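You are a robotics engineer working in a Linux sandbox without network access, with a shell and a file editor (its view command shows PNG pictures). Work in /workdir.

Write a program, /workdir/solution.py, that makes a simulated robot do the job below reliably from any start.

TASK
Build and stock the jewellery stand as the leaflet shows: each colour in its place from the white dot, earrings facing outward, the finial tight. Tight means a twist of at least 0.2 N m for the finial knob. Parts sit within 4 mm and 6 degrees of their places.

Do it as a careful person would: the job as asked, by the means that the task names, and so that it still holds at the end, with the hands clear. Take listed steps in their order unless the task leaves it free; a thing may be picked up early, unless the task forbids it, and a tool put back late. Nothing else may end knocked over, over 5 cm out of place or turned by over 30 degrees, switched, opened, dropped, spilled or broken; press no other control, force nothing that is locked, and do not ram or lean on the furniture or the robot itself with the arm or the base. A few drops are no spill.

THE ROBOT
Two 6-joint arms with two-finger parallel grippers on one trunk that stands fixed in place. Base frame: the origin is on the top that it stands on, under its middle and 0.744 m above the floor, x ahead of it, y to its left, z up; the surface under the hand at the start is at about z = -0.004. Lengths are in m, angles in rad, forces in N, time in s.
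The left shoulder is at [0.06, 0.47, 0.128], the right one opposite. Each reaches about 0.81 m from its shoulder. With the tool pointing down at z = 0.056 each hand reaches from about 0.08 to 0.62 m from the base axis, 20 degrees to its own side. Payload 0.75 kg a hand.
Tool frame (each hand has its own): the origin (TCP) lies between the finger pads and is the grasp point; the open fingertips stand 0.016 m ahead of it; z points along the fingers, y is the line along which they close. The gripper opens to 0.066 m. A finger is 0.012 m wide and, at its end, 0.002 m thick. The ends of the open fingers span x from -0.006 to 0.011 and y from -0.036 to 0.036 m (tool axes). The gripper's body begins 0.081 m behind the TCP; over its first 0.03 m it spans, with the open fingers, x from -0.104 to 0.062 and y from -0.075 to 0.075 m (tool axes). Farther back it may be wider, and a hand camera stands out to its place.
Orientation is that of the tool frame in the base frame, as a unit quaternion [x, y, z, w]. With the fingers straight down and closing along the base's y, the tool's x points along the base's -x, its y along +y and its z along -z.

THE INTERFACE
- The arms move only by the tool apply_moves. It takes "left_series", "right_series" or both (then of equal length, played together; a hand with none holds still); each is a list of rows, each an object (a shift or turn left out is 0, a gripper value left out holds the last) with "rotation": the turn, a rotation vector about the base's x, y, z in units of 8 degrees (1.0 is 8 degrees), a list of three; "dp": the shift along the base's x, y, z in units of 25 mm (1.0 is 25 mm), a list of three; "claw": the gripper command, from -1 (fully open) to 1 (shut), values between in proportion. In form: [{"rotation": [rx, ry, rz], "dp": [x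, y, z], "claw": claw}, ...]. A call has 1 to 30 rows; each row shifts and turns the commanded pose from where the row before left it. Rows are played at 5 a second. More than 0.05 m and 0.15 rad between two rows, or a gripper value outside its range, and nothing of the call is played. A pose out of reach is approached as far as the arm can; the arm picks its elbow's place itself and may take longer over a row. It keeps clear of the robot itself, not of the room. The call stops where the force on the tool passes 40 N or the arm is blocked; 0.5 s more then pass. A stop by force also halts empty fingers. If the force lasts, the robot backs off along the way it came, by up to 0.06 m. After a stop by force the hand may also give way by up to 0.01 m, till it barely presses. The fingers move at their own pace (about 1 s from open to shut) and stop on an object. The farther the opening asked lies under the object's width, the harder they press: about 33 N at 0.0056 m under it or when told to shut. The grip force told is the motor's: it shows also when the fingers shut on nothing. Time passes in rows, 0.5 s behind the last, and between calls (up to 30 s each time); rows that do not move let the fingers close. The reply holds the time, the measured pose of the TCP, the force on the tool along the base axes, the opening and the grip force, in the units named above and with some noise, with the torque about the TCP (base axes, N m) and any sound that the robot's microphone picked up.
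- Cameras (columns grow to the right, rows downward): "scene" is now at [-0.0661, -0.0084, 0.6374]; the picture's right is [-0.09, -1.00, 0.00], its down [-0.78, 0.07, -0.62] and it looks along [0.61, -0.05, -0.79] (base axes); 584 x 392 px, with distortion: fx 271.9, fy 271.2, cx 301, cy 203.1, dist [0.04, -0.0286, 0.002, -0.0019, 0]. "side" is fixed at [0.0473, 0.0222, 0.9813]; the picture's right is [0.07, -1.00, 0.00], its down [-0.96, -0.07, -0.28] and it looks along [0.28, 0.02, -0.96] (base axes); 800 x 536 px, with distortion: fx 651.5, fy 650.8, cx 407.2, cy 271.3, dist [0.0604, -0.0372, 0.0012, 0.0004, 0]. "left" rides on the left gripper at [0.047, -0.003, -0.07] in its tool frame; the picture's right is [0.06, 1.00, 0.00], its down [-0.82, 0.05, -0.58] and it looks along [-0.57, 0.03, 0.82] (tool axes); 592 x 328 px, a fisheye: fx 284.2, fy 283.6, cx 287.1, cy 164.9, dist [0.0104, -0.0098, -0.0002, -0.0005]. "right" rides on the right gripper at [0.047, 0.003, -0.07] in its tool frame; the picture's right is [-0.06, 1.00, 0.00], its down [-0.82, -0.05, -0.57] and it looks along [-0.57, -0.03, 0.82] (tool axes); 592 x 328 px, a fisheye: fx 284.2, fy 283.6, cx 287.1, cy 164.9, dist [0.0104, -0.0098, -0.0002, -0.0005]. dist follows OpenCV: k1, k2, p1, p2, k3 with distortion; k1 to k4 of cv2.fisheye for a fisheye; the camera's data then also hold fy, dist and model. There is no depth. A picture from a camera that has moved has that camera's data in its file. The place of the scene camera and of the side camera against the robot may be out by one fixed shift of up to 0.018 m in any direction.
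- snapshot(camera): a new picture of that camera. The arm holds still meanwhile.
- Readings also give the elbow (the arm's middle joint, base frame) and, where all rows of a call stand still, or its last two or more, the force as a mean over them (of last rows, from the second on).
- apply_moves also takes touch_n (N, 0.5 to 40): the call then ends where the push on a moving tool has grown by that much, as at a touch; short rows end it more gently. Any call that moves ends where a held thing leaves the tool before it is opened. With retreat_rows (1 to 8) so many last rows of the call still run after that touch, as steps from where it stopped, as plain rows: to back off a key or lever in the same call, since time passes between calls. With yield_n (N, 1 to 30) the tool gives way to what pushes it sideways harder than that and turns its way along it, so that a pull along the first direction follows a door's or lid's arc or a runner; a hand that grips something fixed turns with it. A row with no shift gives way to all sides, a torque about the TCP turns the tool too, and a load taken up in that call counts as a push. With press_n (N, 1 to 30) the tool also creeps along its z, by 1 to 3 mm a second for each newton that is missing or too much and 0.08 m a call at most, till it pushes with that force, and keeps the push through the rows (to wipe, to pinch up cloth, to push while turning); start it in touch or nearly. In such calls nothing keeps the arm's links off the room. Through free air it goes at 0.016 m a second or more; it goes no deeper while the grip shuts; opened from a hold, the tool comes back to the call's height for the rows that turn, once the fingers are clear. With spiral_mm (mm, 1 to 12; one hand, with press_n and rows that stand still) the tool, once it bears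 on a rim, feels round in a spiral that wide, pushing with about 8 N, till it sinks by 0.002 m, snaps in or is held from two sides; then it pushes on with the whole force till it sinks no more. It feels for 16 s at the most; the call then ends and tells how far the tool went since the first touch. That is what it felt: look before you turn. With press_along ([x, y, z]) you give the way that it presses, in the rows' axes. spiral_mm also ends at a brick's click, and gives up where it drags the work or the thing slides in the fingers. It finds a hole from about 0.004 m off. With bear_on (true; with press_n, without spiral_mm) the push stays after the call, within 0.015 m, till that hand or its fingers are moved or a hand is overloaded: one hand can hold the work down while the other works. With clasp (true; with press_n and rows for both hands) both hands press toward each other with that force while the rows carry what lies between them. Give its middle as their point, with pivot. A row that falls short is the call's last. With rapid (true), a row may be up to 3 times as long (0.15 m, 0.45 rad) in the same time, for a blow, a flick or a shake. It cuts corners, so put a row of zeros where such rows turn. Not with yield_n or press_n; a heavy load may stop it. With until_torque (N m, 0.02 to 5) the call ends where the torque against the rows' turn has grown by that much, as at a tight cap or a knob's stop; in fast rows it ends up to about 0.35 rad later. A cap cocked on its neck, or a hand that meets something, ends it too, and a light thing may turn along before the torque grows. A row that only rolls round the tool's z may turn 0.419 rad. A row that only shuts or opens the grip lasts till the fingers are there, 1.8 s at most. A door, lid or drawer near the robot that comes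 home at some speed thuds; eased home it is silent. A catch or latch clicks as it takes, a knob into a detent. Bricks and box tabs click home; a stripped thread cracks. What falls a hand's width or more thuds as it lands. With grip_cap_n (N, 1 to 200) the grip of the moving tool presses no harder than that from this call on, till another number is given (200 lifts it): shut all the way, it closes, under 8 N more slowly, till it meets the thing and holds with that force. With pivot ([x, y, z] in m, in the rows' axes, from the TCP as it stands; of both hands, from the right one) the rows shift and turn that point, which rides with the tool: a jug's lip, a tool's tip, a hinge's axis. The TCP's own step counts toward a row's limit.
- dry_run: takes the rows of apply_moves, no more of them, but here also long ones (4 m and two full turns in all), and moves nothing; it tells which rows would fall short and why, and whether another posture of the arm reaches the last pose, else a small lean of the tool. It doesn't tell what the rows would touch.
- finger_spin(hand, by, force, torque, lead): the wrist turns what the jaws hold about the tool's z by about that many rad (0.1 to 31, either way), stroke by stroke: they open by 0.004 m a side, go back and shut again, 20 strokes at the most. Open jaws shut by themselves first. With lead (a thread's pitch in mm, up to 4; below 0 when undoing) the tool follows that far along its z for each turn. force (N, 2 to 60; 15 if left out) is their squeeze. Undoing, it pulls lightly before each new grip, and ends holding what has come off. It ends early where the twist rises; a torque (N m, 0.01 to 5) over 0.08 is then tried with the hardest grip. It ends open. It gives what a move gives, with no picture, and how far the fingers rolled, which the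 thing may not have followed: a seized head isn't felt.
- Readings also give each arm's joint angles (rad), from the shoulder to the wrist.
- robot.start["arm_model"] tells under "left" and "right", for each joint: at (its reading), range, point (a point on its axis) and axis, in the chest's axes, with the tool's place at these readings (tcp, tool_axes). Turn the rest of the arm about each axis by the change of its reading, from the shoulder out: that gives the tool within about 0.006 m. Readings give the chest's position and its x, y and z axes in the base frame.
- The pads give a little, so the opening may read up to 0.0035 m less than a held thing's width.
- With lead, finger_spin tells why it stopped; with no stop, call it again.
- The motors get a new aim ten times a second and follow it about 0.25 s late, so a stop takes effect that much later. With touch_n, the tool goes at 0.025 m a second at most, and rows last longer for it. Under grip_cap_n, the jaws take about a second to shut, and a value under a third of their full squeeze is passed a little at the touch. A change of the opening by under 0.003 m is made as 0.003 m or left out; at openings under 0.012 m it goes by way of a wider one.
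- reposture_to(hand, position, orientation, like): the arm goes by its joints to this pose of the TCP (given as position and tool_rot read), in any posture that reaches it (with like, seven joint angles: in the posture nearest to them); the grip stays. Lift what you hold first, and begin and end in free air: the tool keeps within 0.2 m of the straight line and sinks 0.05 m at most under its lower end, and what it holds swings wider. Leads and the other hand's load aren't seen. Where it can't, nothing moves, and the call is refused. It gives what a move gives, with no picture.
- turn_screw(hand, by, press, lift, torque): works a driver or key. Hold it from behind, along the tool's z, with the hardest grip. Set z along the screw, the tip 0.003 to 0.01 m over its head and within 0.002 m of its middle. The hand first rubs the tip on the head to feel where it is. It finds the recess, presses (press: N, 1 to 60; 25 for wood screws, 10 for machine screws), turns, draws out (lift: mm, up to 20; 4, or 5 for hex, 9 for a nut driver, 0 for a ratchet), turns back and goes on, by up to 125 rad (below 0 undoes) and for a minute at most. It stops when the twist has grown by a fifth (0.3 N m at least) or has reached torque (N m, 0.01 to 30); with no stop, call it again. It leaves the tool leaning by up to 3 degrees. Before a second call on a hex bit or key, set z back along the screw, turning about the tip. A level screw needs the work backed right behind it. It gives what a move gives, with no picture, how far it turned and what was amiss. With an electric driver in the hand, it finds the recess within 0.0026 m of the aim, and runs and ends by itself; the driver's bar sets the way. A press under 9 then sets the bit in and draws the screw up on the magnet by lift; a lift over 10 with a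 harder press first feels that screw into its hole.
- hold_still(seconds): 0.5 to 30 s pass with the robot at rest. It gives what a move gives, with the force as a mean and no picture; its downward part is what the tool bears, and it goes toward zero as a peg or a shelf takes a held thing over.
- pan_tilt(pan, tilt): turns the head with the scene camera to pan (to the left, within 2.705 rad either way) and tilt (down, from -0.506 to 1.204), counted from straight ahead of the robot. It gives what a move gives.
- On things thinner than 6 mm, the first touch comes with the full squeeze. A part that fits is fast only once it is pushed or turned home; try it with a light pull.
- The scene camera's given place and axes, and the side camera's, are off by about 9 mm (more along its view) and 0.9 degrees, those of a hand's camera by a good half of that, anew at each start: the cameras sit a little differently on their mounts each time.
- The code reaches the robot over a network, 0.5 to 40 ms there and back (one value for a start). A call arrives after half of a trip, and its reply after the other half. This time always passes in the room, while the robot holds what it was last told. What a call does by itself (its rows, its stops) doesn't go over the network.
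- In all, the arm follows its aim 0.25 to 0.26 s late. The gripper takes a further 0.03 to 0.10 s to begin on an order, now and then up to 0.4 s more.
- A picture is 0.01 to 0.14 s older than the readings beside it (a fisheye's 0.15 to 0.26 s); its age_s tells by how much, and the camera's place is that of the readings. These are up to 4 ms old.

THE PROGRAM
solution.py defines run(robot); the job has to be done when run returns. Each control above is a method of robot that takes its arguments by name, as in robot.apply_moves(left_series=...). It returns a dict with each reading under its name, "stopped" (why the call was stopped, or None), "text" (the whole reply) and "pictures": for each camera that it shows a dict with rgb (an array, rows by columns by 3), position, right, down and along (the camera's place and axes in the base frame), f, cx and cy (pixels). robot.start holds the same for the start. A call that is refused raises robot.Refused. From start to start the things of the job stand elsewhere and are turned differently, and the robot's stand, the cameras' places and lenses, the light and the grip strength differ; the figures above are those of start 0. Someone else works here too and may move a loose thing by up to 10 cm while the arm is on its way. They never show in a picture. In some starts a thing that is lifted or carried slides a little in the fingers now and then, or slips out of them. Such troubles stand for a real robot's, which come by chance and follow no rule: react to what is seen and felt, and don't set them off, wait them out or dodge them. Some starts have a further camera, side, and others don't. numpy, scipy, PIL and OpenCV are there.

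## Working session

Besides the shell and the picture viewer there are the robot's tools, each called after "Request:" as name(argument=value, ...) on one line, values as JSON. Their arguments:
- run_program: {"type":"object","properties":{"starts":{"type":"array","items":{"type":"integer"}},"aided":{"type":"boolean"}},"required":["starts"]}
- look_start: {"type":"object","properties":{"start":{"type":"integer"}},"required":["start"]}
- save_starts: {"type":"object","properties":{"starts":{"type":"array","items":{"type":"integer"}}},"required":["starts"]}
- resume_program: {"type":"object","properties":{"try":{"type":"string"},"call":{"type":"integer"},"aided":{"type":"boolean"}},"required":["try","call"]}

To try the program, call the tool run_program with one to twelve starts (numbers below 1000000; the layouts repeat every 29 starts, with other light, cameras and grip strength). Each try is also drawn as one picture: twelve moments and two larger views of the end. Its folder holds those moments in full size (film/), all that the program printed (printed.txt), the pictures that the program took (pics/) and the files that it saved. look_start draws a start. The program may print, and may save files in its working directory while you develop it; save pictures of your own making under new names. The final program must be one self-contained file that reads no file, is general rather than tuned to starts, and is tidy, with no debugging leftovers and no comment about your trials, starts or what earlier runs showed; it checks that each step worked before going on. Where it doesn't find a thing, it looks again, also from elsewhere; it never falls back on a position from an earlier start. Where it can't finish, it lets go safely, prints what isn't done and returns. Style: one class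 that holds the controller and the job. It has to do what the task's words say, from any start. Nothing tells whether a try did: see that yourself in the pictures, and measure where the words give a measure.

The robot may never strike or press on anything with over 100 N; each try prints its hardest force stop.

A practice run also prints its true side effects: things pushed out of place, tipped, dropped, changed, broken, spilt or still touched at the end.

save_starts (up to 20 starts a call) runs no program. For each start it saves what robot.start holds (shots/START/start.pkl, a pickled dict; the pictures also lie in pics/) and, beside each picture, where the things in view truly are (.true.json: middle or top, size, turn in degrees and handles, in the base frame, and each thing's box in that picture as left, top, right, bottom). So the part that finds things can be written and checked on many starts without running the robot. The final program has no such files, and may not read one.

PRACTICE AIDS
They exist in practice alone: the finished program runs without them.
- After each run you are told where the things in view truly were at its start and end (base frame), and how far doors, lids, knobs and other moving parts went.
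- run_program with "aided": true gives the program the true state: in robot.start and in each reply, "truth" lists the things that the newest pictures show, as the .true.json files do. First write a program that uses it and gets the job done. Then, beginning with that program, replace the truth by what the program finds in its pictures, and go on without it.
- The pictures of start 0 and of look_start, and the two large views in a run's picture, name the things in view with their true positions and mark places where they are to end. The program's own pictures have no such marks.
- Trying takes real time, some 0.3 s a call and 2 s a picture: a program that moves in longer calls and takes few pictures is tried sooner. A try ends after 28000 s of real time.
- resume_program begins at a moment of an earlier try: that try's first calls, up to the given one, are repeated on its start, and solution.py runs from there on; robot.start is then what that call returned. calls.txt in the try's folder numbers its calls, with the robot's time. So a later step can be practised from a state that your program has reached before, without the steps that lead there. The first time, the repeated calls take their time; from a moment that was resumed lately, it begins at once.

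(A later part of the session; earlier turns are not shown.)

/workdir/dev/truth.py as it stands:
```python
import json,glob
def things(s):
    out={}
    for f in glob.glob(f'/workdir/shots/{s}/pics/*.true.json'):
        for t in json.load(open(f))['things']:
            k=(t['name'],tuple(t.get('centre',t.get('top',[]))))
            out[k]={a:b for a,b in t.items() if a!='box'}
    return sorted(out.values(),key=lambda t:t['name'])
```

```bash
cd /workdir/dev && cat src/6_find.py
```

```text
    # Finding the parts.

    def every(self, kind):
        return [thing for thing in self.things if thing.kind == kind]

    def the(self, kind):
        return max(self.every(kind), key=lambda thing: thing.evidence)

    def loose(self, kinds):
        return [thing for thing in self.things if thing.kind in kinds and thing.parent is self.table]

    def middle(self, thing):
        return carry(self.pose(thing), [UP * thing.form.height / 2 * self.scale])[0]

    def colours(self, view, M, points):
        """The tints at those points of a shape at M that the fingers leave free."""
        pixels = project(view, carry(M, points))
        return tint(sample(view.colour, pixels))[sample(view.free, pixels) == 255]

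    def candidates(self, view, kind):
        """The places at which a view seems to show a kind of thing on the table."""
        table = self.as_seen(view, self.table)
        eye = inverse(table)[:3, 3]
        for form, rest, period in RESTS[kind]:
            for pose, spread in islice(sweep(view, form, table, rest, period, NEAR if kind in SMALL else 2), 12):
                found = fit(view, form, table @ pose, spread, (), self.rng)
                if kind in ("base", "tier"):
                    pose = pose @ motion(found.twist)
                    pose = pose @ spin(view, form, table @ pose)
                    found = fit(view, form, table @ pose, spread / 9, (), self.rng)
                pose = pose @ motion(found.twist)
                M, ray = table @ pose, eye - pose[:3, 3]
                if found.share < 0.38 or found.length < 0.75 * trace(view, M, visible(form, M))[2].sum() \
                        or kind in SMALL and unit(ray)[2] > 0.96:
                    continue
                found.mask = body = silhouette(view, [carry(M, corners(solid)) for solid in form.solids])
                found.foot = silhouette(view, [carry(M, corners(solid)) for solid in form.solids if solid[3] < 0.025])
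                found.kind, found.form, found.colour = kind, form, None
                if kind == "ring":
                    rim = np.median(self.colours(view, M, RING_RIM), 0)
                    found.colour = min(RING_COLOURS, key=lambda name: norm(rim - tint(RING_COLOURS[name])))
                    body = body & ~silhouette(view, [carry(M, RING_HOLE)])
                found.pose = frame(ray * (rest - pose)[2, 3] / ray[2]) @ pose
                quality = found.share * (1 if kind == "leaflet" else 0.5 + 0.5 * standing_out(view, body))
                found.evidence, found.faint = (quality - 0.2) * np.sqrt(found.mask.sum()), quality < 0.34 and kind in SMALL
                if quality > 0.23:
                    yield found

    def recurs(self, view, found):
        """A faint find draws more looks, and counts once three views have shown it at the same place."""
        place = found.pose[:3, 3]
        self.hints.append(Record(kind=found.kind, place=place, time=view.time))
        count = len({hint.time for hint in self.hints if hint.kind == found.kind and norm(hint.place - place) < 0.006})
        self.suspicion[norm(self.cells - place).argmin()] = 0.04 * (count < 3)
        return count > 2

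    def discover(self, view, kinds):
        """Searches a view for loose things of some kinds, and takes note of them. Gives those that it shows."""
        others = [t for t in self.things if t.kind not in kinds or t.parent is not self.table]
        taken = silhouette(view, [carry(self.as_seen(view, t), corners(s)) for t in others for s in t.form.solids])
        shown = []
        for found in sorted((f for kind in kinds for f in self.candidates(view, kind)), key=lambda f: -f.evidence):
            if taken[found.foot > 0].mean() < 0.4 and sum(t.kind == found.kind for t in shown) < kinds[found.kind] \
                    and (not found.faint or self.recurs(view, found)):
                taken |= found.mask
                shown.append(self.note(view, found))
        view.taken = taken
        return shown

    def note(self, view, found):
        """Enters a find, unless the thing there is better known already."""
        pose = self.pose(self.table) @ self.sized(found.pose)
        middle = carry(pose, [UP * found.form.height / 2])[0]
        if found.kind in SMALL:
            same = [thing for thing in self.loose(SMALL) if norm((self.middle(thing) - middle)[:2]) < 0.022]
        else:
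            same = self.loose([found.kind])
        thing = same[0] if same else self.new_thing(found.kind, self.table, pose, [0] * 6)
        if found.evidence > thing.evidence:
            twins = pose @ turn(2, np.arange(found.form.folds) * 2 * np.pi / found.form.folds)
            thing.kind, thing.form, thing.colour, thing.evidence = found.kind, found.form, found.colour, found.evidence
            aside = 3 if view.fisheye else 15
            if lean(pose) < 0.1:
                yaw = heading(twins[(twins[:, :, 0] @ self.pose(thing)[:, 0]).argmax(), :, 0])
                self.attach(thing, self.table, frame(pose[:3, 3]) @ turn(2, yaw), [aside, aside, 0.1, 0.1, 0.1, 3])
            else:
                self.attach(thing, self.table, pose, [aside, aside, 0.5, 1, 1, 4])
        if thing.kind != "leaflet":
            self.measure(view, thing)
        return thing

    def overview(self, kinds):
        """Finds large things with the head's camera, and the spots where small ones may be."""
        self.park()
        for pan, tilt in ((0, 0.92), (0.4, 0.8), (-0.4, 0.8), (0.6, 1.15), (-0.6, 1.15)):
            self.take(self.robot.pan_tilt(pan=pan, tilt=tilt))
            view = self.snap()
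            for thing in self.loose(kinds):
                thing.evidence = 0
            shown = [thing.kind for thing in self.discover(view, {kind: 1 for kind in kinds})]
            if pan == 0:
                hues = tint(view.colour) * [1, 1, 2]
                spots = norm(cv2.GaussianBlur(hues, (0, 0), 2) - cv2.GaussianBlur(hues, (0, 0), 6))
                spots[grown(view.taken, 5)] = 0.015
                self.suspicion = sample(spots, project(view, carry(self.as_seen(view, self.table), self.cells + UP * 0.01)))
                self.suspicion = np.clip(self.suspicion, 0.005, 0.05) / (1 + (norm(self.cells - [0.3, 0, 0]) / 0.4) ** 4)
            kinds = [kind for kind in kinds if kind not in shown]
            if not kinds:
                return
        if set(kinds) - {"block", "leaflet"}:
            raise Unfinished("not found: " + ", ".join(kinds))

    def survey(self, point, whim):
        """Looks for small things round a point from close by. Gives those that are seen."""
        cells = carry(self.pose(self.table), (self.cells + UP * 0.01) * self.scale)
        self.suspicion[norm((cells - point)[:, :2]) < 0.03] *= 0.2
        view = self.look_at(point, 0.19, whim)
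        rays = self.eye(view)[:3, 3] - cells
        inside = sample(cv2.erode(view.free, np.ones((35, 35))), project(view, carry(inverse(self.eye(view)), cells)))
        self.suspicion[(inside > 0) & (norm(rays) < NEAR - 0.04) & (unit(rays)[:, 2] < 0.94)] *= 0.2
        return self.discover(view, SMALL)

    def search(self, parts):
        """Looks at the likeliest spots until there is a thing for each of these small parts."""
        names = [part.name for part in parts]
        for attempt in range(30):
            if all(len(self.spares(part)) >= names.count(part.name) for part in parts if part.kind in SMALL):
                return
            with suppress(Unfinished):
                self.survey(self.cells[self.suspicion.argmax()] * self.scale + UP * 0.01, whim=0.5 + 0.1 * attempt)

    def calibrate(self, arm):
        """Learns an arm's errors by looking at the base in very different postures."""
        base, weights, views = self.the("base"), np.array([2, 1.5, 1.5, 1, 1, 0.6]), []
        for roll in (0.8, -0.8, 1.6, -1.6):
            self.snap(arm)
            if arm.mount is not None:
                break
            self.travel(arm, (PARKED + [0.4, 0.3, 0, 0, -0.3, roll]) * arm.signs, WIDEST)
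        else:
            raise Unfinished("the " + arm.name + " camera does not show the fingers")
        q = self.viewpoints(arm, self.middle(base), [0.24, 0.3, 0.36])
        q = q[abs(q[:, 5]) < 2.3]
        stops = [q[norm((q - np.median(q, 0)) * weights).argmin()]]
        while len(stops) < 8:
            stops.append(q[norm((q[:, None] - stops) * weights).min(1).argmax()])
        while stops:
            self.travel(arm, stops.pop(0), WIDEST)
            view = self.snap(arm)
            if self.measure(view, base, 0.55):
                views.append(view)
            stops.sort(key=lambda stop: norm((stop - arm.q) * weights))
        if len(views) < 5:
            raise Unfinished("the base is not where it was seen")
        self.find_dot(views)

    def find_dot(self, views):
        """Turns the base's axes so that the white dot lies where the leaflet has it."""
        base, turns = self.the("base"), turn(2, np.arange(6) * 60 * DEG)
        tints = [np.vstack([self.colours(view, self.as_seen(view, base) @ M, DOT) for view in views]) for M in turns]
        base.offset = base.offset @ turns[np.argmin([np.median(t @ [1, 1, -1]) if len(t) else 9 for t in tints])]

    def confirm(self, thing):
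        """Looks at a large thing from close by, and finds it again if it has been moved."""
        for attempt in range(6):
            view = self.look_at(self.middle(thing), 0.26, whim=attempt)
            if self.measure(view, thing, 0.55, (8, 8, 0, 0, 0, 12)):
                return
            thing.evidence = 0
            if attempt % 2 or not self.discover(view, {thing.kind: 1}):
                self.overview([thing.kind])
        raise Unfinished("the " + thing.kind + " cannot be made out")

    def spares(self, part):
        """The things that can serve as this part, the surest first."""
        things = [t for t in self.every(part.kind) if t.colour == part.colour and not t.fitted]
        return sorted(things, key=lambda thing: -thing.evidence)

    def is_there(self, thing):
        """Looks at a thing from close by, and tells whether it is still where it was."""
        if thing.kind in LARGE and not thing.seat:
            self.confirm(thing)
            return True
        for whim in (0, 2, 4):
            if not thing.seat:
                if any(seen is thing for seen in self.survey(self.middle(thing), whim)):
                    return True
            elif self.measure(self.look_at(self.middle(thing), 0.19, whim), thing):
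                return True
            elif not whim:
                self.confirm(self.root(thing))
        return False

    def forget(self, thing):
        self.suspicion += 0.05 / (1 + (norm((self.cells - self.middle(thing) / self.scale)[:, :2]) / 0.1) ** 3)
        self.things = [t for t in self.things if t is not thing]

    def read_rack(self):
        """Finds the cards in the rack, their colours, and the side that their earrings hang on."""
        rack, flip, cards = self.the("rack"), turn(2, np.pi), []
        self.confirm(rack)
        for slot in RACK_SLOTS:
            cards.append(self.new_thing("card", rack, self.pose(rack) @ self.sized(slot), [0.7, 0.7, 0.3, 2, 2, 1]))
            cards[-1].seat = Record(parent=rack, place=slot, depth=0.015)
        heads, votes = [[] for _ in cards], np.zeros(len(cards))
        front = self.pose(rack)[:3, 1] * -np.sign(self.pose(rack)[0, 1])
        for attempt in range(10):
            view = self.look_at(self.middle(cards[abs(votes).argmin()]) / 2 + self.middle(rack) / 2, 0.24, attempt, front)
            self.measure(view, rack)
            for k, card in enumerate(cards):
                if self.measure(view, card):
                    M = self.as_seen(view, card)
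                    facing, head = unit(M[:3, 3]) @ M[:3, 1], self.colours(view, M, CARD_HEAD)
                    lower = self.colours(view, M if facing > 0 else M @ flip, EARRINGS)
                    if len(head) and len(lower) and abs(facing) > 0.25:
                        heads[k].append(np.median(head, 0))
                        votes[k] += facing if norm(np.median(lower, 0) - heads[k][-1]) > 0.25 else -facing
            if abs(votes).min() > 0.6:
                break
        else:
            raise Unfinished("the cards cannot be made out")
        misfit = norm(np.array([np.median(head, 0) for head in heads])[:, None] - tint(list(CARD_COLOURS.values())))
        for card, vote, index in zip(cards, votes, linear_sum_assignment(misfit ** 2)[1]):
            card.colour, card.offset = list(CARD_COLOURS)[index], card.offset if vote > 0 else card.offset @ flip

    def prepare(self):
        for arm in self.arms:
            self.follow(arm, self.spaced(arm, [arm.q, arm.q - [0, 0.25, 0, 0, 0, 0], PARKED * arm.signs]), WIDEST)
        self.overview(list(LARGE))
        for arm in self.arms:
            self.calibrate(arm)
        self.overview([kind for kind in LARGE if kind != "base"])
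        self.search(PARTS)
        self.read_rack()
```

```bash
cd /workdir/dev && cat src/7_hands.py src/8_work.py; cat dbg.py sol_dev.py build.sh p1.py
```

```text
    # Choosing how to hold a part.

    def seat(self, part):
        return Record(parent=self.the(part.parent), place=part.place, depth=part.depth)

    def place(self, seat):
        return self.pose(seat.parent) @ self.sized(seat.place)

    def gap(self, grasp):
        """The opening with which the fingers go round a part."""
        return grasp.width * self.scale + CLEAR

    def rise(self, thing, seat):
        """How far the hand must go up to have the part, or else the open fingers, clear."""
        return max(seat.depth if seat else 0, thing.form.height - GRASPS[thing.kind][0].height) + 0.02

    def holds(self, thing, grasp):
        """The tool poses of a grasp in the part's axes, for each of the part's twin poses."""
        return (self.sized(grasp.pads) @ frame(-PAD)).reshape(thing.form.folds, -1, 4, 4)

    def effort(self, arm, thing, grasp, tools, rise):
        """How awkward it is to come down to each of these tool poses; infinite where it cannot be done."""
        q = np.array([self.joints(arm, raised(tools, up)) for up in (0, rise / 2, rise)])
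        spare, cost, slant = slack(q).min(0), np.full(tools.shape[:-2], np.inf), abs(tools[..., 2, 1])
        able = (spare > 0.01) & (abs(q[2] - q[0]).max(-1) < 0.9) & (slant < 0.75) & (tools[..., 2, 2] < 0.2)
        held, arm.held = arm.held, None
        room = self.room(arm, q[:, able], self.gap(grasp), [thing], floor=-0.007).min(0)
        tilt, arm.held = np.arccos(-tools[able][:, 2, 2].clip(-1, 1)), held
        cramp = np.interp(room / MM, [-1, 4, 6, 12, 40], [20, 3, 2, 1, 0.3], left=np.inf)
        cost[able] = 0.08 / spare[able] + cramp + 2 * tilt ** 2 + 12 * slant[able] + 8 * grasp.edgewise
        return cost

    def efforts(self, thing, pose, seat):
        """The efforts for a part at a pose: by arm, by twin pose, and by hold through all its grasps."""
        costs = []
        for grasp in GRASPS[thing.kind]:
            holds = self.holds(thing, grasp)
            blind = 1.5 * (holds[..., 2, 0] * BLIND_TILT.get(thing.kind, 0) > 0.05)
            costs.append([self.effort(arm, thing, grasp, pose @ holds, self.rise(thing, seat)) + blind for arm in self.arms])
        return np.concatenate(costs, 2)

    def halts(self, thing):
        """Free seats, and spots on the table, where a part can be set down and taken anew."""
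        seats = [self.seat(part) for part in PARTS if part.kind == thing.kind in ("card", "cone")]
        if thing.kind == "card":
            seats += [Record(parent=self.the("rack"), place=slot, depth=0.015) for slot in RACK_SLOTS]
            seats += [Record(parent=s.parent, place=s.place @ turn(2, np.pi), depth=s.depth) for s in seats]
        others = [t for t in self.things if t is not thing]
        seats = [s for s in seats if all(norm((self.pose(t) - self.place(s))[:3, 3]) > 0.01 for t in others)]
        if thing.kind == "card" and not thing.fallen:
            return seats
        spots = self.rng.permutation(self.cells[norm((self.cells - [0.32, 0, 0]) * [1, 0.55, 1]) < 0.2])
        for other in others:
            points = carry(inverse(self.pose(other)) @ self.pose(self.table), spots * self.scale) / self.scale
            spots = spots[distance(other.form.solids, points) > thing.form.radius + 0.04]
        rests = [rest for _, rest, _ in RESTS[thing.kind] if lean(rest) < 0.1 or lean(self.pose(thing)) > 0.3]
        return seats + [Record(parent=self.table, place=frame(spot) @ turn(2, 2.4 * k) @ rest, depth=0)
                        for k, spot in enumerate(spots[:24]) for rest in rests]

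    def leg(self, start, end):
        """The effort of a move for each way to take the part, given the efforts at its two ends."""
        return start + end.min(1, keepdims=True)

    def plan(self, thing, seat):
        """The arm and hold with which to take a part, and where to: its seat, or a halt on the way there."""
        here, there = self.efforts(thing, self.pose(thing), thing.seat), self.efforts(thing, self.place(seat), seat)
        options = [(self.leg(here, there), seat)]
        for halt in self.halts(thing) if options[0][0].min() > 6 else ():
            between = self.efforts(thing, self.place(halt), halt)
            shaky = thing.kind in ("cone", "post") and not halt.depth and lean(halt.place) < 1
            options.append((self.leg(here, between) + self.leg(between, there).min() + 5 * shaky, halt))
        costs, target = min(options, key=lambda option: option[0].min())
        if costs.min() == np.inf:
            raise Unfinished("neither hand can bring it there")
        side, twin, index = np.unravel_index(costs.argmin(), costs.shape)
        thing.grasp, hold = [(g, hold) for g in GRASPS[thing.kind] for hold in self.holds(thing, g)[twin]][index]
        return self.arms[side], hold, target

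    def pair(self):
        """The next part and the thing for it. Like things are shared out by effort, and the hardest goes first."""
        parts = [part for part in self.to_do if part.name == self.to_do[0].name]
        self.search(parts)
        things = self.spares(parts[0])[:len(parts)]
        if not things:
            raise Unfinished("it cannot be found")
        if len(parts) == 1:
            return parts[0], things[0]
        here = [self.efforts(thing, self.pose(thing), thing.seat) for thing in things]
        there = [self.efforts(things[0], self.place(seat), seat) for seat in map(self.seat, parts)]
        costs = np.array([[min(self.leg(a, b).min(), 20 + min(b.min(), 9)) for b in there] for a in here])
        row, column = max(zip(*linear_sum_assignment(costs)), key=lambda cell: costs[cell])
        return parts[column], things[row]

    # Taking a part.

    def fingers(self, arm, gap, gently=False):
        self.play(arm, [arm.command], gap, grip_cap_n=6 if gently else 200)

    def grips(self, arm, thing):
        return thing.grasp.width / 3 < arm.opening < thing.grasp.width * self.scale + 0.003

    def settle(self, arm, goal, height=1.3 * MM):
        """Brings the tool to a pose as exactly as the arm allows, and to within height of its level."""
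        for attempt in range(10):
            if not self.slide(arm, goal, 0.005):
                raise Unfinished("the " + arm.name + " hand was stopped")
            miss = (self.pose(arm) - goal)[:3, 3] / (1 + 0.1 * attempt)
            if norm(miss[:2]) < 0.7 * MM and abs(miss[2]) < height:
                return

    @contextmanager
    def above(self, arm, top, gap=None):
        """Brings the tool to a pose over the work, and afterwards straight up to that level again."""
        self.travel(arm, self.joints(arm, top), gap)
        try:
            yield
        finally:
            self.slide(arm, frame(UP * (top - self.pose(arm))[2, 3]) @ self.pose(arm), 0.005, free=False)

    def approach(self, arm, thing, hold, heights):
        """Lowers the open fingers round a thing, looking at it on the way."""
        for height in heights:
            self.doubt(thing, [0.3, 0.3, 0.1, 0, 0, 0])
            if not self.measure(self.snap(arm), thing, 0.27, NUDGE):
                raise Unfinished("it is not where it was seen")
            self.settle(arm, raised(self.pose(thing) @ hold, height), 1.3 * MM + height / 4)

    def pick(self, arm, thing, hold):
        rise, grasp = self.rise(thing, thing.seat), thing.grasp
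        with self.above(arm, raised(self.pose(thing) @ hold, rise), self.gap(grasp)):
            self.approach(arm, thing, hold, (rise / 2, 0))
            self.measure(self.snap(arm), thing)
            for _ in range(3):
                if grasp.edgewise and arm.force[2] < 5:
                    self.slide(arm, raised(self.pose(arm), -0.002), 0.003, free=False)
            self.fingers(arm, 0, grasp.edgewise)
            if not self.grips(arm, thing):
                self.fingers(arm, max(arm.opening + CLEAR, self.gap(grasp)))
                raise Unfinished("the fingers missed it")
            pad, wanted = self.pose(arm) @ frame(PAD), hold @ frame(PAD)
            astray = twist(inverse(pad) @ self.pose(thing) @ wanted) * [1, 0, 1, 0, 1, grasp.round]
            self.attach(thing, arm, pad @ motion(astray) @ inverse(wanted), [0.5, 0.3, 0.5, 0.6, 1, 0.6], pad)
            arm.held, thing.seat = thing, None
        self.check_hold(arm)

    def check_hold(self, arm):
        if arm.held and not self.grips(arm, arm.held):
            self.forget(arm.held)
            arm.held = None
            raise Unfinished("it slipped from the fingers")

    # Fitting a part.

    def sight(self, view, seat):
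        """Measures the large things that a seat belongs to. Tells whether those in view are in their place."""
        guides = [t for t in self.things if t.kind in LARGE and self.root(t) is self.root(seat.parent)]
        results = [self.measure(view, guide, 0.5, NUDGE) for guide in guides]
        return True in results or False not in results

    def height(self, thing, seat):
        return (self.pose(thing) - self.place(seat))[2, 3]

    def sink(self, arm, seat, level, leads):
        """Lowers the held part to a level over its seat. The command leads it by a few mm, so it never presses hard."""
        thing, start, stalls = arm.held, self.pose(arm), 0
        while stalls < len(leads):
            before = self.height(thing, seat)
            if before < level:
                return True
            lead = min(leads[stalls] * MM, before + 0.001)
            self.slide(arm, frame(UP * ((self.pose(arm) - start)[2, 3] - lead)) @ start, 0.003, free=False)
            bending = thing.kind == "card" and arm.force[2] > 5.5
            stalls = stalls + 1 + bending if bending or self.height(thing, seat) > before - 0.0008 else 0
        return False

    def has_caught(self, arm):
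        """Tries with a light pull whether the finial's thread has caught: if so, the sign comes along."""
        start, sign, before = self.pose(arm), self.the("sign"), self.covariance.copy()
        self.settle(arm, frame(UP * 0.006) @ start)
        self.doubt(sign, (2, 2, 4, 1, 1, 2))
        lift, self.covariance = self.match(self.snap(arm), sign).twist[2], before
        self.slide(arm, start, 0.003, free=False)
        return lift > 0.0025

    def beside(self, arm, tool):
        """A pose next to this one, if there is room, from which the held part does not hide its seat."""
        width = abs(carry(self.grip(arm), arm.held.form.edges[:, :3])[:, 1]).max() + 0.01
        poses = tool @ frame(np.outer([0, -width, width], [0, 1, 0]))
        q = self.joints(arm, poses)
        room = np.minimum(self.room(arm, q, arm.opening, floor=0), 0.2 * slack(q))
        return poses[np.argmax([0.007, *room[1:]])]

    def feel(self, arm, seat, tool):
        """Brings the held part over its seat, finds the opening with light pecks, and lowers it all the way."""
        thing, depth = arm.held, seat.depth * self.scale
        light, brisk, firm = ((3, 3),) * 3 if thing.kind == "card" else ((4, 4.5), (9, 6), (4, 6, 8))
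        for k, peck in enumerate(PECKS):
            if k % 5 == 0:
                if k:
                    self.slide(arm, tool(self.rise(thing, seat)))
                    self.slide(arm, self.beside(arm, tool(self.rise(thing, seat))))
                self.check_hold(arm)
                view = self.snap(arm)
                self.doubt(thing, [0.2, 0.1, 0.2, 0.2, 0.7, 0.2])
                self.measure(view, thing, moved=SLIDE)
                if not self.sight(view, seat):
                    raise Unfinished("its place has moved")
                self.slide(arm, tool(self.rise(thing, seat)))
                self.slide(arm, tool(depth + 0.01))
                self.sight(self.snap(arm), seat)
            self.settle(arm, frame(peck) @ tool(depth + 0.004), 0.003)
            if self.sink(arm, seat, max(depth - 0.004, 0.0012), light):
                self.sink(arm, seat, 0.012, brisk)
                self.sink(arm, seat, 0.0012, firm)
            if self.height(thing, seat) < (0.0022 if thing.kind == "finial" else 0.003) or thing.kind == "finial" and self.has_caught(arm):
                return
            self.slide(arm, frame(UP * (depth + 0.006 - self.height(thing, seat))) @ self.pose(arm), 0.005, free=False)
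        raise Unfinished("it does not go in")

    def insert(self, arm, seats):
        """Sets the held part into the first of these seats that the hand can reach, and lets go of it."""
        def tool(height):
            return frame(UP * height) @ self.place(seat) @ twin @ inverse(self.grip(arm))

        thing = arm.held
        twins = turn(2, np.arange(thing.form.folds) * 2 * np.pi / thing.form.folds)
        for seat in seats:
            costs = self.effort(arm, thing, thing.grasp, self.place(seat) @ twins @ inverse(self.grip(arm)),
                                self.rise(thing, seat))
            if costs.min() < np.inf:
                break
        else:
            raise Unfinished("the hand cannot bring it there")
        twin = twins[costs.argmin()]
        with self.above(arm, self.beside(arm, tool(self.rise(thing, seat)))):
            self.feel(arm, seat, tool)
            self.check_hold(arm)
            self.let_go(arm, thing)
            self.attach(thing, seat.parent, self.place(seat), PLAY.get(thing.kind, [0.5] * 5 + [1]))
            self.doubt(thing, [1.5 * (not seat.depth)] * 2 + [0] * 4)
            arm.held, thing.seat = None, seat if seat.depth else None
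        if not self.measure(self.snap(arm), thing) and not self.is_there(thing):
            self.forget(thing)
            raise Unfinished("it did not stay in its place")

    def let_go(self, arm, thing):
        self.slide(arm, self.pose(arm), free=False)
        self.fingers(arm, self.gap(thing.grasp))

    # Tightening the finial.

    def swing(self, finial, tool, angles):
        """A tool pose turned clockwise about the finial's axis."""
        axis = frame(self.middle(finial))
        return axis @ turn(2, -np.asarray(angles)) @ inverse(axis) @ tool

    def stroke(self, arm, finial, span, twists):
        """Turns the gripped finial step by step, noting the twists, and tells whether it has become tight.

        Once the twist rises the hand bears down a little, so that the stand does not turn along on the table."""
        start, angle = self.pose(arm), 0
        while angle < span - 0.01:
            rising = np.mean(twists[-2:]) > TIGHT / 2
            step, lead = (7.5 * DEG, 0.006 - 0.003 * (len(twists) % 2)) if rising else (15 * DEG, 0.002)
            angle, level = min(span, angle + step), (self.pose(arm) - start)[2, 3] - lead
            if not self.slide(arm, frame(UP * level) @ self.swing(finial, start, angle), 0.015, free=False):
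                raise Unfinished("the hand was stopped")
            twists.append(self.reading[arm.name + "_moment"][2])
            if np.median(twists[-11:]) > TIGHT:
                return True
        return False

    def tighten(self):
        finial, options = self.the("finial"), []
        holds, rise = self.holds(finial, finial.grasp), self.rise(finial, None)
        for arm, costs in zip(self.arms, self.efforts(finial, self.pose(finial), None)):
            for steps in (3, 6, 10):
                worst = np.max([np.roll(costs, k, 0) for k in range(steps + 1)], 0) + 3 / steps
                options.append((worst.min(), arm, holds.reshape(-1, 4, 4)[worst.argmin()], steps * 15 * DEG))
        cost, arm, hold, span = min(options, key=lambda option: option[0])
        if cost == np.inf:
            raise Unfinished("neither hand can turn it")
        twists = [0] * 11
        with self.above(arm, raised(self.pose(finial) @ hold, rise), self.gap(finial.grasp)):
            for _ in range(int(12 * 2 * np.pi / span)):
                self.doubt(finial, [0, 0, 0.5, 0, 0, 0])
                self.approach(arm, finial, hold, [0])
                self.fingers(arm, 0)
                try:
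                    if self.grips(arm, finial) and self.stroke(arm, finial, span, twists):
                        break
                finally:
                    self.let_go(arm, finial)
                self.follow(arm, self.joints(arm, self.swing(finial, self.pose(finial) @ hold, np.linspace(span, 0, 20))))
            else:
                raise Unfinished("it does not become tight")
        if not self.is_there(finial) or self.height(finial, finial.seat) > 0.003 - THREAD:
            raise Unfinished("it has not come down on the sign")
    # The job.

    def fit_next(self):
        """Takes the next part to its seat, by way of a halt if need be."""
        for arm in self.arms:
            if arm.held:
                self.confirm(self.the("base"))
                self.insert(arm, [self.task.seat] + self.halts(arm.held))
        task = self.task
        if not task or not any(thing is task.thing for thing in self.spares(task.part)):
            part, thing = self.pair()
            task = self.task = Record(part=part, thing=thing, seat=self.seat(part))
        for _ in range(4):
            if task.thing.seat is task.seat:
                task.thing.fitted, self.task = True, None
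                self.to_do = [part for part in self.to_do if part is not task.part]
                return
            if not self.is_there(task.thing):
                self.forget(task.thing)
            if not any(thing is task.thing for thing in self.spares(task.part)):
                raise Unfinished("it cannot be found")
            arm, hold, target = self.plan(task.thing, task.seat)
            self.pick(arm, task.thing, hold)
            self.insert(arm, [target])
        raise Unfinished("it cannot be brought there")

    def persist(self, step, tries):
        """Runs a step until it has worked."""
        for _ in range(tries - 1):
            with suppress(Unfinished):
                return step()
        return step()

    def work(self):
        try:
            self.prepare()
            while self.to_do:
                self.persist(self.fit_next, 7)
            self.persist(self.tighten, 3)
        except (Unfinished, self.robot.Refused) as trouble:
            names = [part.name for part in self.to_do] + ["tightening the finial"]
            print("Stopped at: %s (%s). Not done: %s." % (names[0], trouble, ", ".join(names)))
        for arm in self.arms:
            with suppress(Unfinished):
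                if arm.held:
                    self.insert(arm, self.halts(arm.held))
        with suppress(Unfinished):
            self.park()


def run(robot):
    StandBuilder(robot).work()
from rec import *
class D(StandBuilder):
    def P(s,*a): s.robot.log.append('%d t%.0f '%(len(s.robot.calls),s.reading['time'])+' '.join(str(x) for x in a))
    def match(s,v,t): f=super().match(v,t); s.fs.append(f); return f
    def measure(s,v,t,least=.45,moved=None):
        s.fs=[]; a=s.as_seen(v,t); ok=super().measure(v,t,least,moved); w=s.robot.where(); M=s.as_seen(v,t); f=s.fs[0]
        if 'discover' not in w and 'calibrate' not in w and 'read_rack' not in w:
            s.P('  see',t.kind,'/'.join('%.2f'%g.share for g in s.fs),'len%.0f sur%.1f'%(f.length,f.surprise),('MOVED' if s.fs[-1].share>max(f.share,least)+.06 else '') if ok else 'BAD',(twist(inverse(a)@M)*np.repeat([1e3,1/DEG],3)).round(1),'#%d'%(len(s.robot.shots)-1))
        if t.kind!='fingers': s.robot.shots[-1].setdefault('fits',[]).append((t.kind,M,visible(t.form,M,s.screens(v,t)).astype('f4'),ok))
        s.fs=[]; return ok
    def take(s,r):
        super().take(r); x=[l for l in r['text'].split('\n') if not l.startswith(('left','right','chest','time','head'))]
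        if x: s.P('TEXT',x)
    def slide(s,arm,goal,*a,**k):
        r=super().slide(arm,goal,*a,**k); x=''; w=s.robot.where().split('/')[-1]
        if arm.held and getattr(s,'tg',None): x='rel %s tilt %.1f'%(((s.pose(arm.held)-s.place(s.tg))[:3,3]*1e3).round(1),lean(s.pose(arm.held))/DEG)
        if w=='stroke': x='M %.2f'%s.reading[arm.name+'_moment'][2]
        s.P('  '+w,'' if r else 'STOP',((s.pose(arm)-goal)[:3,3]*1e3).round(1),'F',arm.force.round(0),'o%.1f'%(arm.opening*1e3),x); return r
    def fingers(s,arm,gap,*a): super().fingers(arm,gap,*a); s.P('  fingers %.1f %.1f'%(arm.opening*1e3,s.reading[arm.name+'_gripper_force']))
    def pick(s,arm,t,h): s.tg=None; s.P('PICK',t.kind,t.colour,arm.name,'tilt %.0f'%(np.arctan2(h[2,0],-h[2,2])/DEG),"w%.0f"%(t.grasp.width*1e3)); return super().pick(arm,t,h)
    def feel(s,arm,seat,*a): s.tg=seat; s.P('INSERT',seat.depth); return super().feel(arm,seat,*a)
    def forget(s,t): s.P('FORGET',t.kind,t.colour,s.middle(t)); return super().forget(t)
    def keep(s,tag):
        r=s.robot; pickle.dump({k:v for k,v in s.__dict__.items() if k not in('robot','reading')},open('state_%d.pkl'%len(r.calls),'wb')); s.P('STATE',tag); open('log.txt','w').write('\n'.join(r.log))
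    def persist(s,step,n):
        def f():
            name=s.to_do[0].name if s.to_do else 'tighten'; s.keep(name)
            try: return step()
            except Unfinished as e: s.P('TROUBLE',name,e); print('%s: %s;'%(name,e),end=' '); raise
        return super().persist(f,n)
def go(robot,what='work',cls=None,state=None):
    r=Rec(robot); cls=cls or D
    if state: b=cls.__new__(cls); b.__dict__.update(pickle.load(open('/workdir/runs/'+state,'rb'))); b.robot=r; b.reading=robot.start if 'time' in robot.start else robot.hold_still(seconds=.5)
    else: b=cls(r)
    try: getattr(b,what)()
    except Exception as e: b.P(traceback.format_exc()); print(repr(e),[f.name for f in traceback.extract_tb(e.__traceback__)][-4:])
    print('fitted',sum(t.fitted for t in b.things),'cpu %.0f'%time.process_time())
    open('log.txt','w').write('\n'.join(r.log)); b.robot=None; open('core_used.py','w').write(SRC)
    r.save(things=[(t.kind,t.colour,b.pose(t),t.evidence) for t in b.things],scale=b.scale)
SRC=open(core.__file__).read()
import os; os.environ['OPENBLAS_NUM_THREADS']='1'
import sys; sys.path.insert(0,'/workdir/dev')
from dbg import go
def run(robot): go(robot)
#!/bin/bash
cd /workdir/dev; python - <<'P'
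import glob
out=''
for f in sorted(glob.glob('src/*.py')):
    t=open(f).read().strip('\n')+'\n'
    out+=('' if not out else '\n' if t.startswith('    ') else '\n\n')+t
open('core.py','w').write(out)
P
"""planner on true layouts"""
from util import *
from truth import things
import sys,time
def world(n):
    d=pickle.load(open('/workdir/shots/%d/start.pkl'%n,'rb')); b=StandBuilder(Replay(dict(start=d))); T=things(n)
    tb=[t for t in T if kind(t)=='base'][0]; b.state[b.size]=tb['size'][0]/.196; b.state[b.table.index]=tb['foot_top_z'][0]; Z=[0]*6; rc=iter(RING_COLOURS)
    for t in T:
        if kind(t)=='card': continue
        M=tpose(t)
        if t['tilt']>20: M[2,3]=tb['foot_top_z'][0]; M=M@RESTS['cone'][1][1]
        x=b.new_thing(kind(t),b.table,M,Z)
        if x.kind=='ring': x.colour=next(rc)
    C=[t for t in T if kind(t)=='card']; R=turn(2,C[0]['yaw']*DEG); P=np.array([c['centre'] for c in C]); P[:,2]=tb['foot_top_z'][0]
    rack=b.new_thing('rack',b.table,frame(P.mean(0))@R@frame((-72.4/4*MM,0,0)),Z)
    for s,c in zip(RACK_SLOTS,'yellow blue purple red orange green'.split()):
        x=b.new_thing('card',rack,b.pose(rack)@b.sized(s),Z); x.colour=c; x.seat=Record(parent=rack,place=s,depth=.015)
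    return b
if __name__=='__main__':
  for n in map(int,sys.argv[1:]) if sys.argv[1:] else range(29):
    b=world(n); out=[]; t0=time.time()
    b.search=lambda:0
    while len(b.to_do)>1:
        pt,th=b.pair(); seat=b.seat(pt); o=pt.kind[:2]
        for leg in range(4):
            try: a,h,tg=b.plan(th,seat); o+=a.name[0].upper()+'%.0f'%(np.arccos(-h[2,2])/DEG/10)+('' if tg.depth else 'u' if lean(tg.place)<1 else 'l')
            except Unfinished: tg=seat; o+='!!!'
            b.attach(th,tg.parent,b.place(tg),[0]*6); th.seat=tg if tg.depth else None
            if tg is seat: break
        th.fitted=True; b.to_do=[p for p in b.to_do if p is not pt]
        if len(o)>4 or int(o[3])>3: out.append(o)
    print(n,*out,'%.0fs'%(time.time()-t0))
```

```bash
cd /workdir/dev && ./build.sh && sed -i 's/b.search=lambda:0/b.search=lambda p:0/' p1.py && (python p1.py 0 1 2 3 4 5 6 7 8 9 10 11 12 13 14 > /tmp/p1a.txt 2>&1 & python p1.py 15 16 17 18 19 20 21 22 23 24 25 26 27 28 > /tmp/p1b.txt 2>&1; wait; cat /tmp/p1a.txt /tmp/p1b.txt); cat ov.py; cat util.py rec.py fr.py d5.py
```

```text
0 riR4 2s
1 2s
2 caL4 2s
3 2s
4 caL0R0 3s
5 poR4 coR7 riR0uL0 siR3uL1 5s
6 caL0R0 3s
7 2s
8 coL4 riR0uL0 3s
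9 coR6 5s
10 poR4 coR6 riR2uL0 6s
11 riR0uL0 3s
12 2s
13 2s
14 caL0R0 3s
15 3s
16 caL0R0 poR4 coR5 3s
17 2s
18 coL4 3s
19 coR5 riR0uL0 6s
20 coR12lR5 4s
21 2s
22 coL4 2s
23 coR6 4s
24 caL0R0 coR6 5s
25 2s
26 2s
27 poR8 coR6 riR0uL0 6s
28 coL7 coR5 siL4 6s
"""overview regression"""
import os; os.environ['OPENBLAS_NUM_THREADS']='1'
from d5 import *
cv2.setNumThreads(1); bad=[]; n_=0
for f in sorted(glob.glob('/workdir/runs/01[124]*/data.pkl')+glob.glob('/workdir/runs/022*/data.pkl')):
    d=pickle.load(open(f,'rb'))
    if 'rgb' not in d['shots'][0]: d=loadrun(f)
    n=int(f.split('start')[1].split('/')[0]); b=StandBuilder(Replay(d)); p=[p for p in d['shots'] if p['cam']=='scene'][0]
    S=b.discover(replay_view(b,p),LARGE); T=things(n%29); T=list(T.values()) if isinstance(T,dict) else T; n_+=1
    for k in LARGE:
        t=[t for t in T if kind(t)==k]; s=[s for s in S if s.kind==k]
        if not s: bad.append((n,k,'none'))
        elif t and norm((b.middle(s[0])-t[0]['centre'])[:2])>.05: bad.append((n,k,'off'))
print(n_,bad)
import pickle,core
from core import *
from lib0 import mont,plot,load
np.set_printoptions(precision=2,suppress=True,linewidth=200)
def tpose(t):
    return frame([t['centre'][0],t['centre'][1],t['foot_top_z'][0]])@turn(2,t['yaw']*DEG)
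def kind(t): return t['name'].split()[-1]
def rel(b,v,t):
    M=inverse(b.eye(v))@b.pose(t); M[:3,3]/=b.scale; return M
def draw(v,items,size=400,crop=True,pad=14):
    U=[];N=[]
    for M,E in items:
        p,n,_=trace(v,M,E[E[:,7]>0]); ok=sample(v.free,p)==255; U.append(p[ok]); N.append(n[ok])
    A=np.vstack(U); H,W=v.free.shape; a=np.array([0,0]); c=np.array([W,H])
    if crop and len(A): a=np.maximum(A.min(0)-pad,0).astype(int); c=np.minimum(A.max(0)+pad,c).astype(int)
    s=size/max(c-a); im=v.rgb if hasattr(v,'rgb') else v.colour.astype(np.uint8)
    im=im.copy(); im[cv2.morphologyEx(v.free,cv2.MORPH_GRADIENT,np.ones((2,2)))>0]=(255,0,255)
    im=cv2.resize(im[a[1]:c[1],a[0]:c[0]],None,fx=s,fy=s,interpolation=cv2.INTER_CUBIC)
    for P,Nn,col in zip(U,N,[(0,255,255),(0,255,0),(80,80,255),(255,255,255)]*9):
        for u,k in zip((P-a+.5)*s-.5,Nn):
            t=np.array([k[1],-k[0]])*min(1.5,.5*s); cv2.line(im,tuple(((u-t)*16).astype(int)),tuple(((u+t)*16).astype(int)),col,1,cv2.LINE_AA,4)
    return np.ascontiguousarray(im[::-1,::-1] if v.fisheye else im)
class Replay:
    def __init__(s,d): s.start=d['start']
    def snapshot(s,camera): return dict(pictures={camera:s.p})
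def replay_view(b,p):
    b.robot.p=p; b.reading=p['read']; arm=[a for a in b.arms if a.name==p['cam']]
    for a in b.arms: b.read(a)
    v=b.snap(*arm); v.rgb=p['rgb']; return v
LINK_MASS = np.array([0, 0.79, 0.32, 0.41, 0.115, 0.6])
LINK_CENTRE = np.array([[0, 0, 0], [0, 0, 208], [0, 0, 105], [0, 0, -48], [0, 0, 45], [-22, 0, -100]]) * MM
GIVE = np.array([0, 0.04, 0.15, 0.5, 0.35, 0]) * DEG
def weight_torque(shoulder, q):
    F = np.array(links(shoulder, q))
    centres = carry(F, LINK_CENTRE[:, None])[:, 0]
    return np.array([F[j, :3, AXES[j]] @ np.cross(LINK_MASS[j:] @ (centres[j:] - F[j, :3, 3]), -9.81 * UP)
                     for j in range(6)])
AXES=[2,1,1,2,1,2]
from util import *
import time,traceback
class Rec:
    """records readings and pictures"""
    def __init__(s,r): s.r=r; s.start=r.start; s.Refused=r.Refused; s.last=s.slim(r.start); s.shots=[]; s.log=[]; s.calls=[]; s.tag=''; s.truth=r.start.get('truth')
    def slim(s,d): return {k:v for k,v in d.items() if k not in('pictures','truth')}
    def where(s): return '/'.join(f.name for f in traceback.extract_stack() if f.filename.endswith('core.py'))
    def snapshot(s,camera):
        r=s.r.snapshot(camera=camera); p=dict(r['pictures'][camera],cam=camera,tag=s.where(),read=s.last,truth=r.get('truth'),call=len(s.calls)); s.truth=r.get('truth')
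        p.pop('rgb'); s.shots.append(p); s.calls.append(('snapshot',camera,len(s.shots)-1,p['tag'])); return r
    def __getattr__(s,n):
        def f(**k):
            r=getattr(s.r,n)(**k); s.last=s.slim(r); s.calls.append((n,k,s.last,s.where())); return r
        return f
    def save(s,**k): pickle.dump(dict(start=s.slim(s.start),shots=s.shots,log=s.log,calls=s.calls,**k),open('data.pkl','wb'))
"""forced replay of survey views on a saved state"""
from d5 import *
def load_state(run,n,call=None,cls=StandBuilder):
    d=RUN(run,n); F=sorted(glob.glob('/workdir/runs/%s_start%s/state_*.pkl'%(run,n)),key=lambda f:int(f.split('_')[-1][:-4]))
    f=F[0] if call is None else [x for x in F if int(x.split('_')[-1][:-4])<=call][-1]
    b=cls(Replay(d)); b.__dict__.update(pickle.load(open(f,'rb'))); return b,d
if __name__=='__main__':
  for n in sys.argv[2:]:
    b,d=load_state(sys.argv[1],n) if glob.glob('/workdir/runs/%s_start%s/state_*'%(sys.argv[1],n)) else (None,None)
    old=[(t.kind,b.middle(t)) for t in b.loose(SMALL)]; b.things=[t for t in b.things if t.kind not in SMALL]; b.hints=[]; k=0
    for p in d['shots']:
        if 'survey' in p['tag']: b.discover(replay_view(b,p),SMALL); k+=1
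    print(n,k,'views',len(b.loose(SMALL)),'things; hints',[(h.kind,int(1e3*min(norm((m-h.place*b.scale)[:2]) for _,m in old))) for h in b.hints])
from util import *
from truth import things
import glob,time,sys
class Lazy(dict):
    def __missing__(s,k):
        if k!='rgb': raise KeyError(k)
        return cv2.imread(s['file'])[...,::-1].copy()
def RUN(r,n): return loadrun(glob.glob('/workdir/runs/%s_start%s/data.pkl'%(r,n))[0])
def loadrun(f):
    d=pickle.load(open(f,'rb'))
    F=sorted(glob.glob(f.replace('data.pkl','pics/*.png')),key=lambda x:int(x.split('/')[-1].split('_')[0]))[-len(d['shots']):]
    d['shots']=[Lazy(p,file=x) for p,x in zip(d['shots'],F)]
    return d
class B(StandBuilder):
    def note(s,v,f): print('%s %d %d;'%(f.kind[:2],f.share*100,f.so*100),end=' '); return super().note(v,f)
if __name__=='__main__':
  ims=[]
  for f in sorted(glob.glob('/workdir/runs/01[12]*/data.pkl')):
    n=int(f.split('start')[1].split('/')[0]); d=loadrun(f); b=B(Replay(d)); t0=time.time()
    v=replay_view(b,d['shots'][0]); S=b.discover(v,LARGE); print(n,'%.1f'%(time.time()-t0))
    ims.append(draw(v,[(b.as_seen(v,t),visible(t.form,b.as_seen(v,t))) for t in S],400,False))
  mont(ims,'/tmp/v/b.png',4)
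```

```bash
cd /workdir/dev && python ov.py; python - <<'P'
from truth import things
T=things(0)
for t in T[:16]:
    if 'card' in t['name'] or 'sign' in t['name']: print(t); 
P
cat lib0.py | head -60; cat sh.py; ls ../runs | tail -12; ls ../runs/023_start37 | head -40
```

```text
29 [(5, 'tier', 'off')]
{'name': 'drop earring card', 'centre': [0.255, 0.302, 0.03], 'size': [0.039, 0.005, 0.059], 'yaw': -101.0, 'tilt': 2, 'foot_top_z': [0.001, 0.06]}
{'name': 'drop earring card', 'centre': [0.195, 0.242, 0.03], 'size': [0.039, 0.005, 0.059], 'yaw': -101.0, 'tilt': 2, 'foot_top_z': [0.001, 0.06]}
{'name': 'drop earring card', 'centre': [0.223, 0.38, 0.03], 'size': [0.039, 0.005, 0.059], 'yaw': -101.0, 'tilt': 2, 'foot_top_z': [0.001, 0.06]}
{'name': 'drop earring card', 'centre': [0.241, 0.233, 0.03], 'size': [0.039, 0.005, 0.059], 'yaw': -101.0, 'tilt': 2, 'foot_top_z': [0.001, 0.06]}
{'name': 'header sign', 'centre': [0.481, 0.101, 0.009], 'size': [0.09, 0.022, 0.025], 'yaw': -103.0, 'tilt': 0, 'foot_top_z': [-0.004, 0.021]}
import numpy as np, cv2, pickle
from scipy.spatial.transform import Rotation as Rot
J=[0,1,3,4,5,6]
def rv(v): return cv2.Rodrigues(np.asarray(v,float))[0]
def logr(R): return Rot.from_matrix(R).as_rotvec()
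def T(R=np.eye(3),p=(0,0,0)):
    M=np.eye(4); M[:3,:3]=R; M[:3,3]=p; return M
def inv(M): return T(M[:3,:3].T,-M[:3,:3].T@M[:3,3])
def ap(M,P): return np.asarray(P)@M[:3,:3].T+M[:3,3]
DOWN=np.diag([-1.,1,-1])
def down(yaw,pitch=0,roll=0): return rv([0,0,yaw])@DOWN@rv([0,pitch,0])@rv([roll,0,0])
def campose(p): return T(orth(np.stack([p['right'],p['down'],p['along']],1)),p['position'])
def orth(R):
    u,_,v=np.linalg.svd(R); return u@v
def project(p,X):
    X=np.asarray(X,float); d=p['dist']
    if p['model']=='fisheye':
        r=np.hypot(X[...,0],X[...,1])+1e-12; t=np.arctan2(r,X[...,2]); t2=t*t
        k=t*(1+t2*(d[0]+t2*(d[1]+t2*(d[2]+t2*d[3]))))/r
        x,y=X[...,0]*k,X[...,1]*k
    else:
        a,b=X[...,0]/X[...,2],X[...,1]/X[...,2]; r2=a*a+b*b; k=1+r2*(d[0]+r2*(d[1]+r2*d[4]))
        x=a*k+2*d[2]*a*b+d[3]*(r2+2*a*a); y=b*k+d[2]*(r2+2*b*b)+2*d[3]*a*b
    return np.stack([x*p['f']+p['cx'],y*p['fy']+p['cy']],-1)
def rays(p,uv):
    uv=np.asarray(uv,float); d=p['dist']
    x=(uv[...,0]-p['cx'])/p['f']; y=(uv[...,1]-p['cy'])/p['fy']
    if p['model']=='fisheye':
        r=np.hypot(x,y)+1e-12; t=r.copy()
        for _ in range(8):
            t2=t*t; t=r/(1+t2*(d[0]+t2*(d[1]+t2*(d[2]+t2*d[3]))))
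        return np.stack([x/r*np.sin(t),y/r*np.sin(t),np.cos(t)],-1)
    a,b=x.copy(),y.copy()
    for _ in range(10):
        r2=a*a+b*b; k=1+r2*(d[0]+r2*(d[1]+r2*d[4]))
        a,b=(x-2*d[2]*a*b-d[3]*(r2+2*a*a))/k,(y-d[2]*(r2+2*b*b)-2*d[3]*a*b)/k
    v=np.stack([a,b,np.ones_like(a)],-1); return v/np.linalg.norm(v,axis=-1,keepdims=True)
class Kin:
    def __init__(s,start,h):
        m=start['arm_model'][h]; C=T(np.array(start['chest axes']).T,start['chest position'])
        s.q0=np.array(m['at'])[J]; s.lim=np.array(m['range'])[J]
        s.pt=ap(C,np.array(m['point'])[J]); a=np.array(m['axis'])[J]@C[:3,:3].T; s.ax=a/np.linalg.norm(a,axis=1,keepdims=True)
        s.M=C@T(orth(np.array(m['tool_axes']).T),m['tcp'])
    def fk(s,q,full=False):
        A=np.eye(4); P=[];X=[]
        for i in range(6):
            P.append(ap(A,s.pt[i])); X.append(A[:3,:3]@s.ax[i])
            R=rv(s.ax[i]*(q[i]-s.q0[i])); A=A@T(R,s.pt[i]-R@s.pt[i])
        A=A@s.M
        if not full: return A
        P=np.array(P);X=np.array(X)
        return A,np.vstack([np.cross(X,A[:3,3]-P).T,X.T]),P,X
    def ik(s,M,q):
        q=np.array(q,float)
        for _ in range(60):
            A,Jm,_,_=s.fk(q,True); e=np.r_[M[:3,3]-A[:3,3],logr(M[:3,:3]@A[:3,:3].T)]
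            if np.abs(e).max()<1e-6: break
            dq=np.linalg.solve(Jm.T@Jm+1e-5*np.eye(6),Jm.T@e); q+=dq*min(1,0.4/np.abs(dq).max())
        ok=np.abs(e).max()<1e-4 and (q>s.lim[:,0]).all() and (q<s.lim[:,1]).all()
        return q,ok
"""sh.py run start shots... : pictures with fits (suffix f = full frame)"""
from d5 import *
d=RUN(*sys.argv[1:3]); ims=[]
for a in sys.argv[3:]:
    p=d['shots'][int(a.strip('fl'))]; v=make_view(p); v.rgb=p['rgb']; F=[(f[1],f[2]) for f in p.get('fits',[])]
    if a[-1]=='l': F=F[-1:]
    ims.append(draw(v,F or [(np.eye(4),np.zeros((0,8)))],480 if a[-1]=='f' else 360,a[-1]!='f',25))
mont(ims,'/tmp/v/b.png',min(len(ims),3 if any(a[-1]=='f' for a in sys.argv[3:]) else 4))
022_start30
022_start32
022_start34
022_start37
022_start39
022_start49
022_start52
022_start56
023_start34
023_start37
023_start49
023_start56
calls.txt
core_used.py
data.pkl
film
film.png
log.txt
pics
printed.txt
solution.py
state_101.pkl
state_130.pkl
state_160.pkl
state_191.pkl
state_221.pkl
state_248.pkl
state_277.pkl
state_314.pkl
state_342.pkl
state_368.pkl
state_395.pkl
state_424.pkl
state_450.pkl
state_478.pkl
state_505.pkl
state_561.pkl
state_593.pkl
state_648.pkl
state_70.pkl
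```

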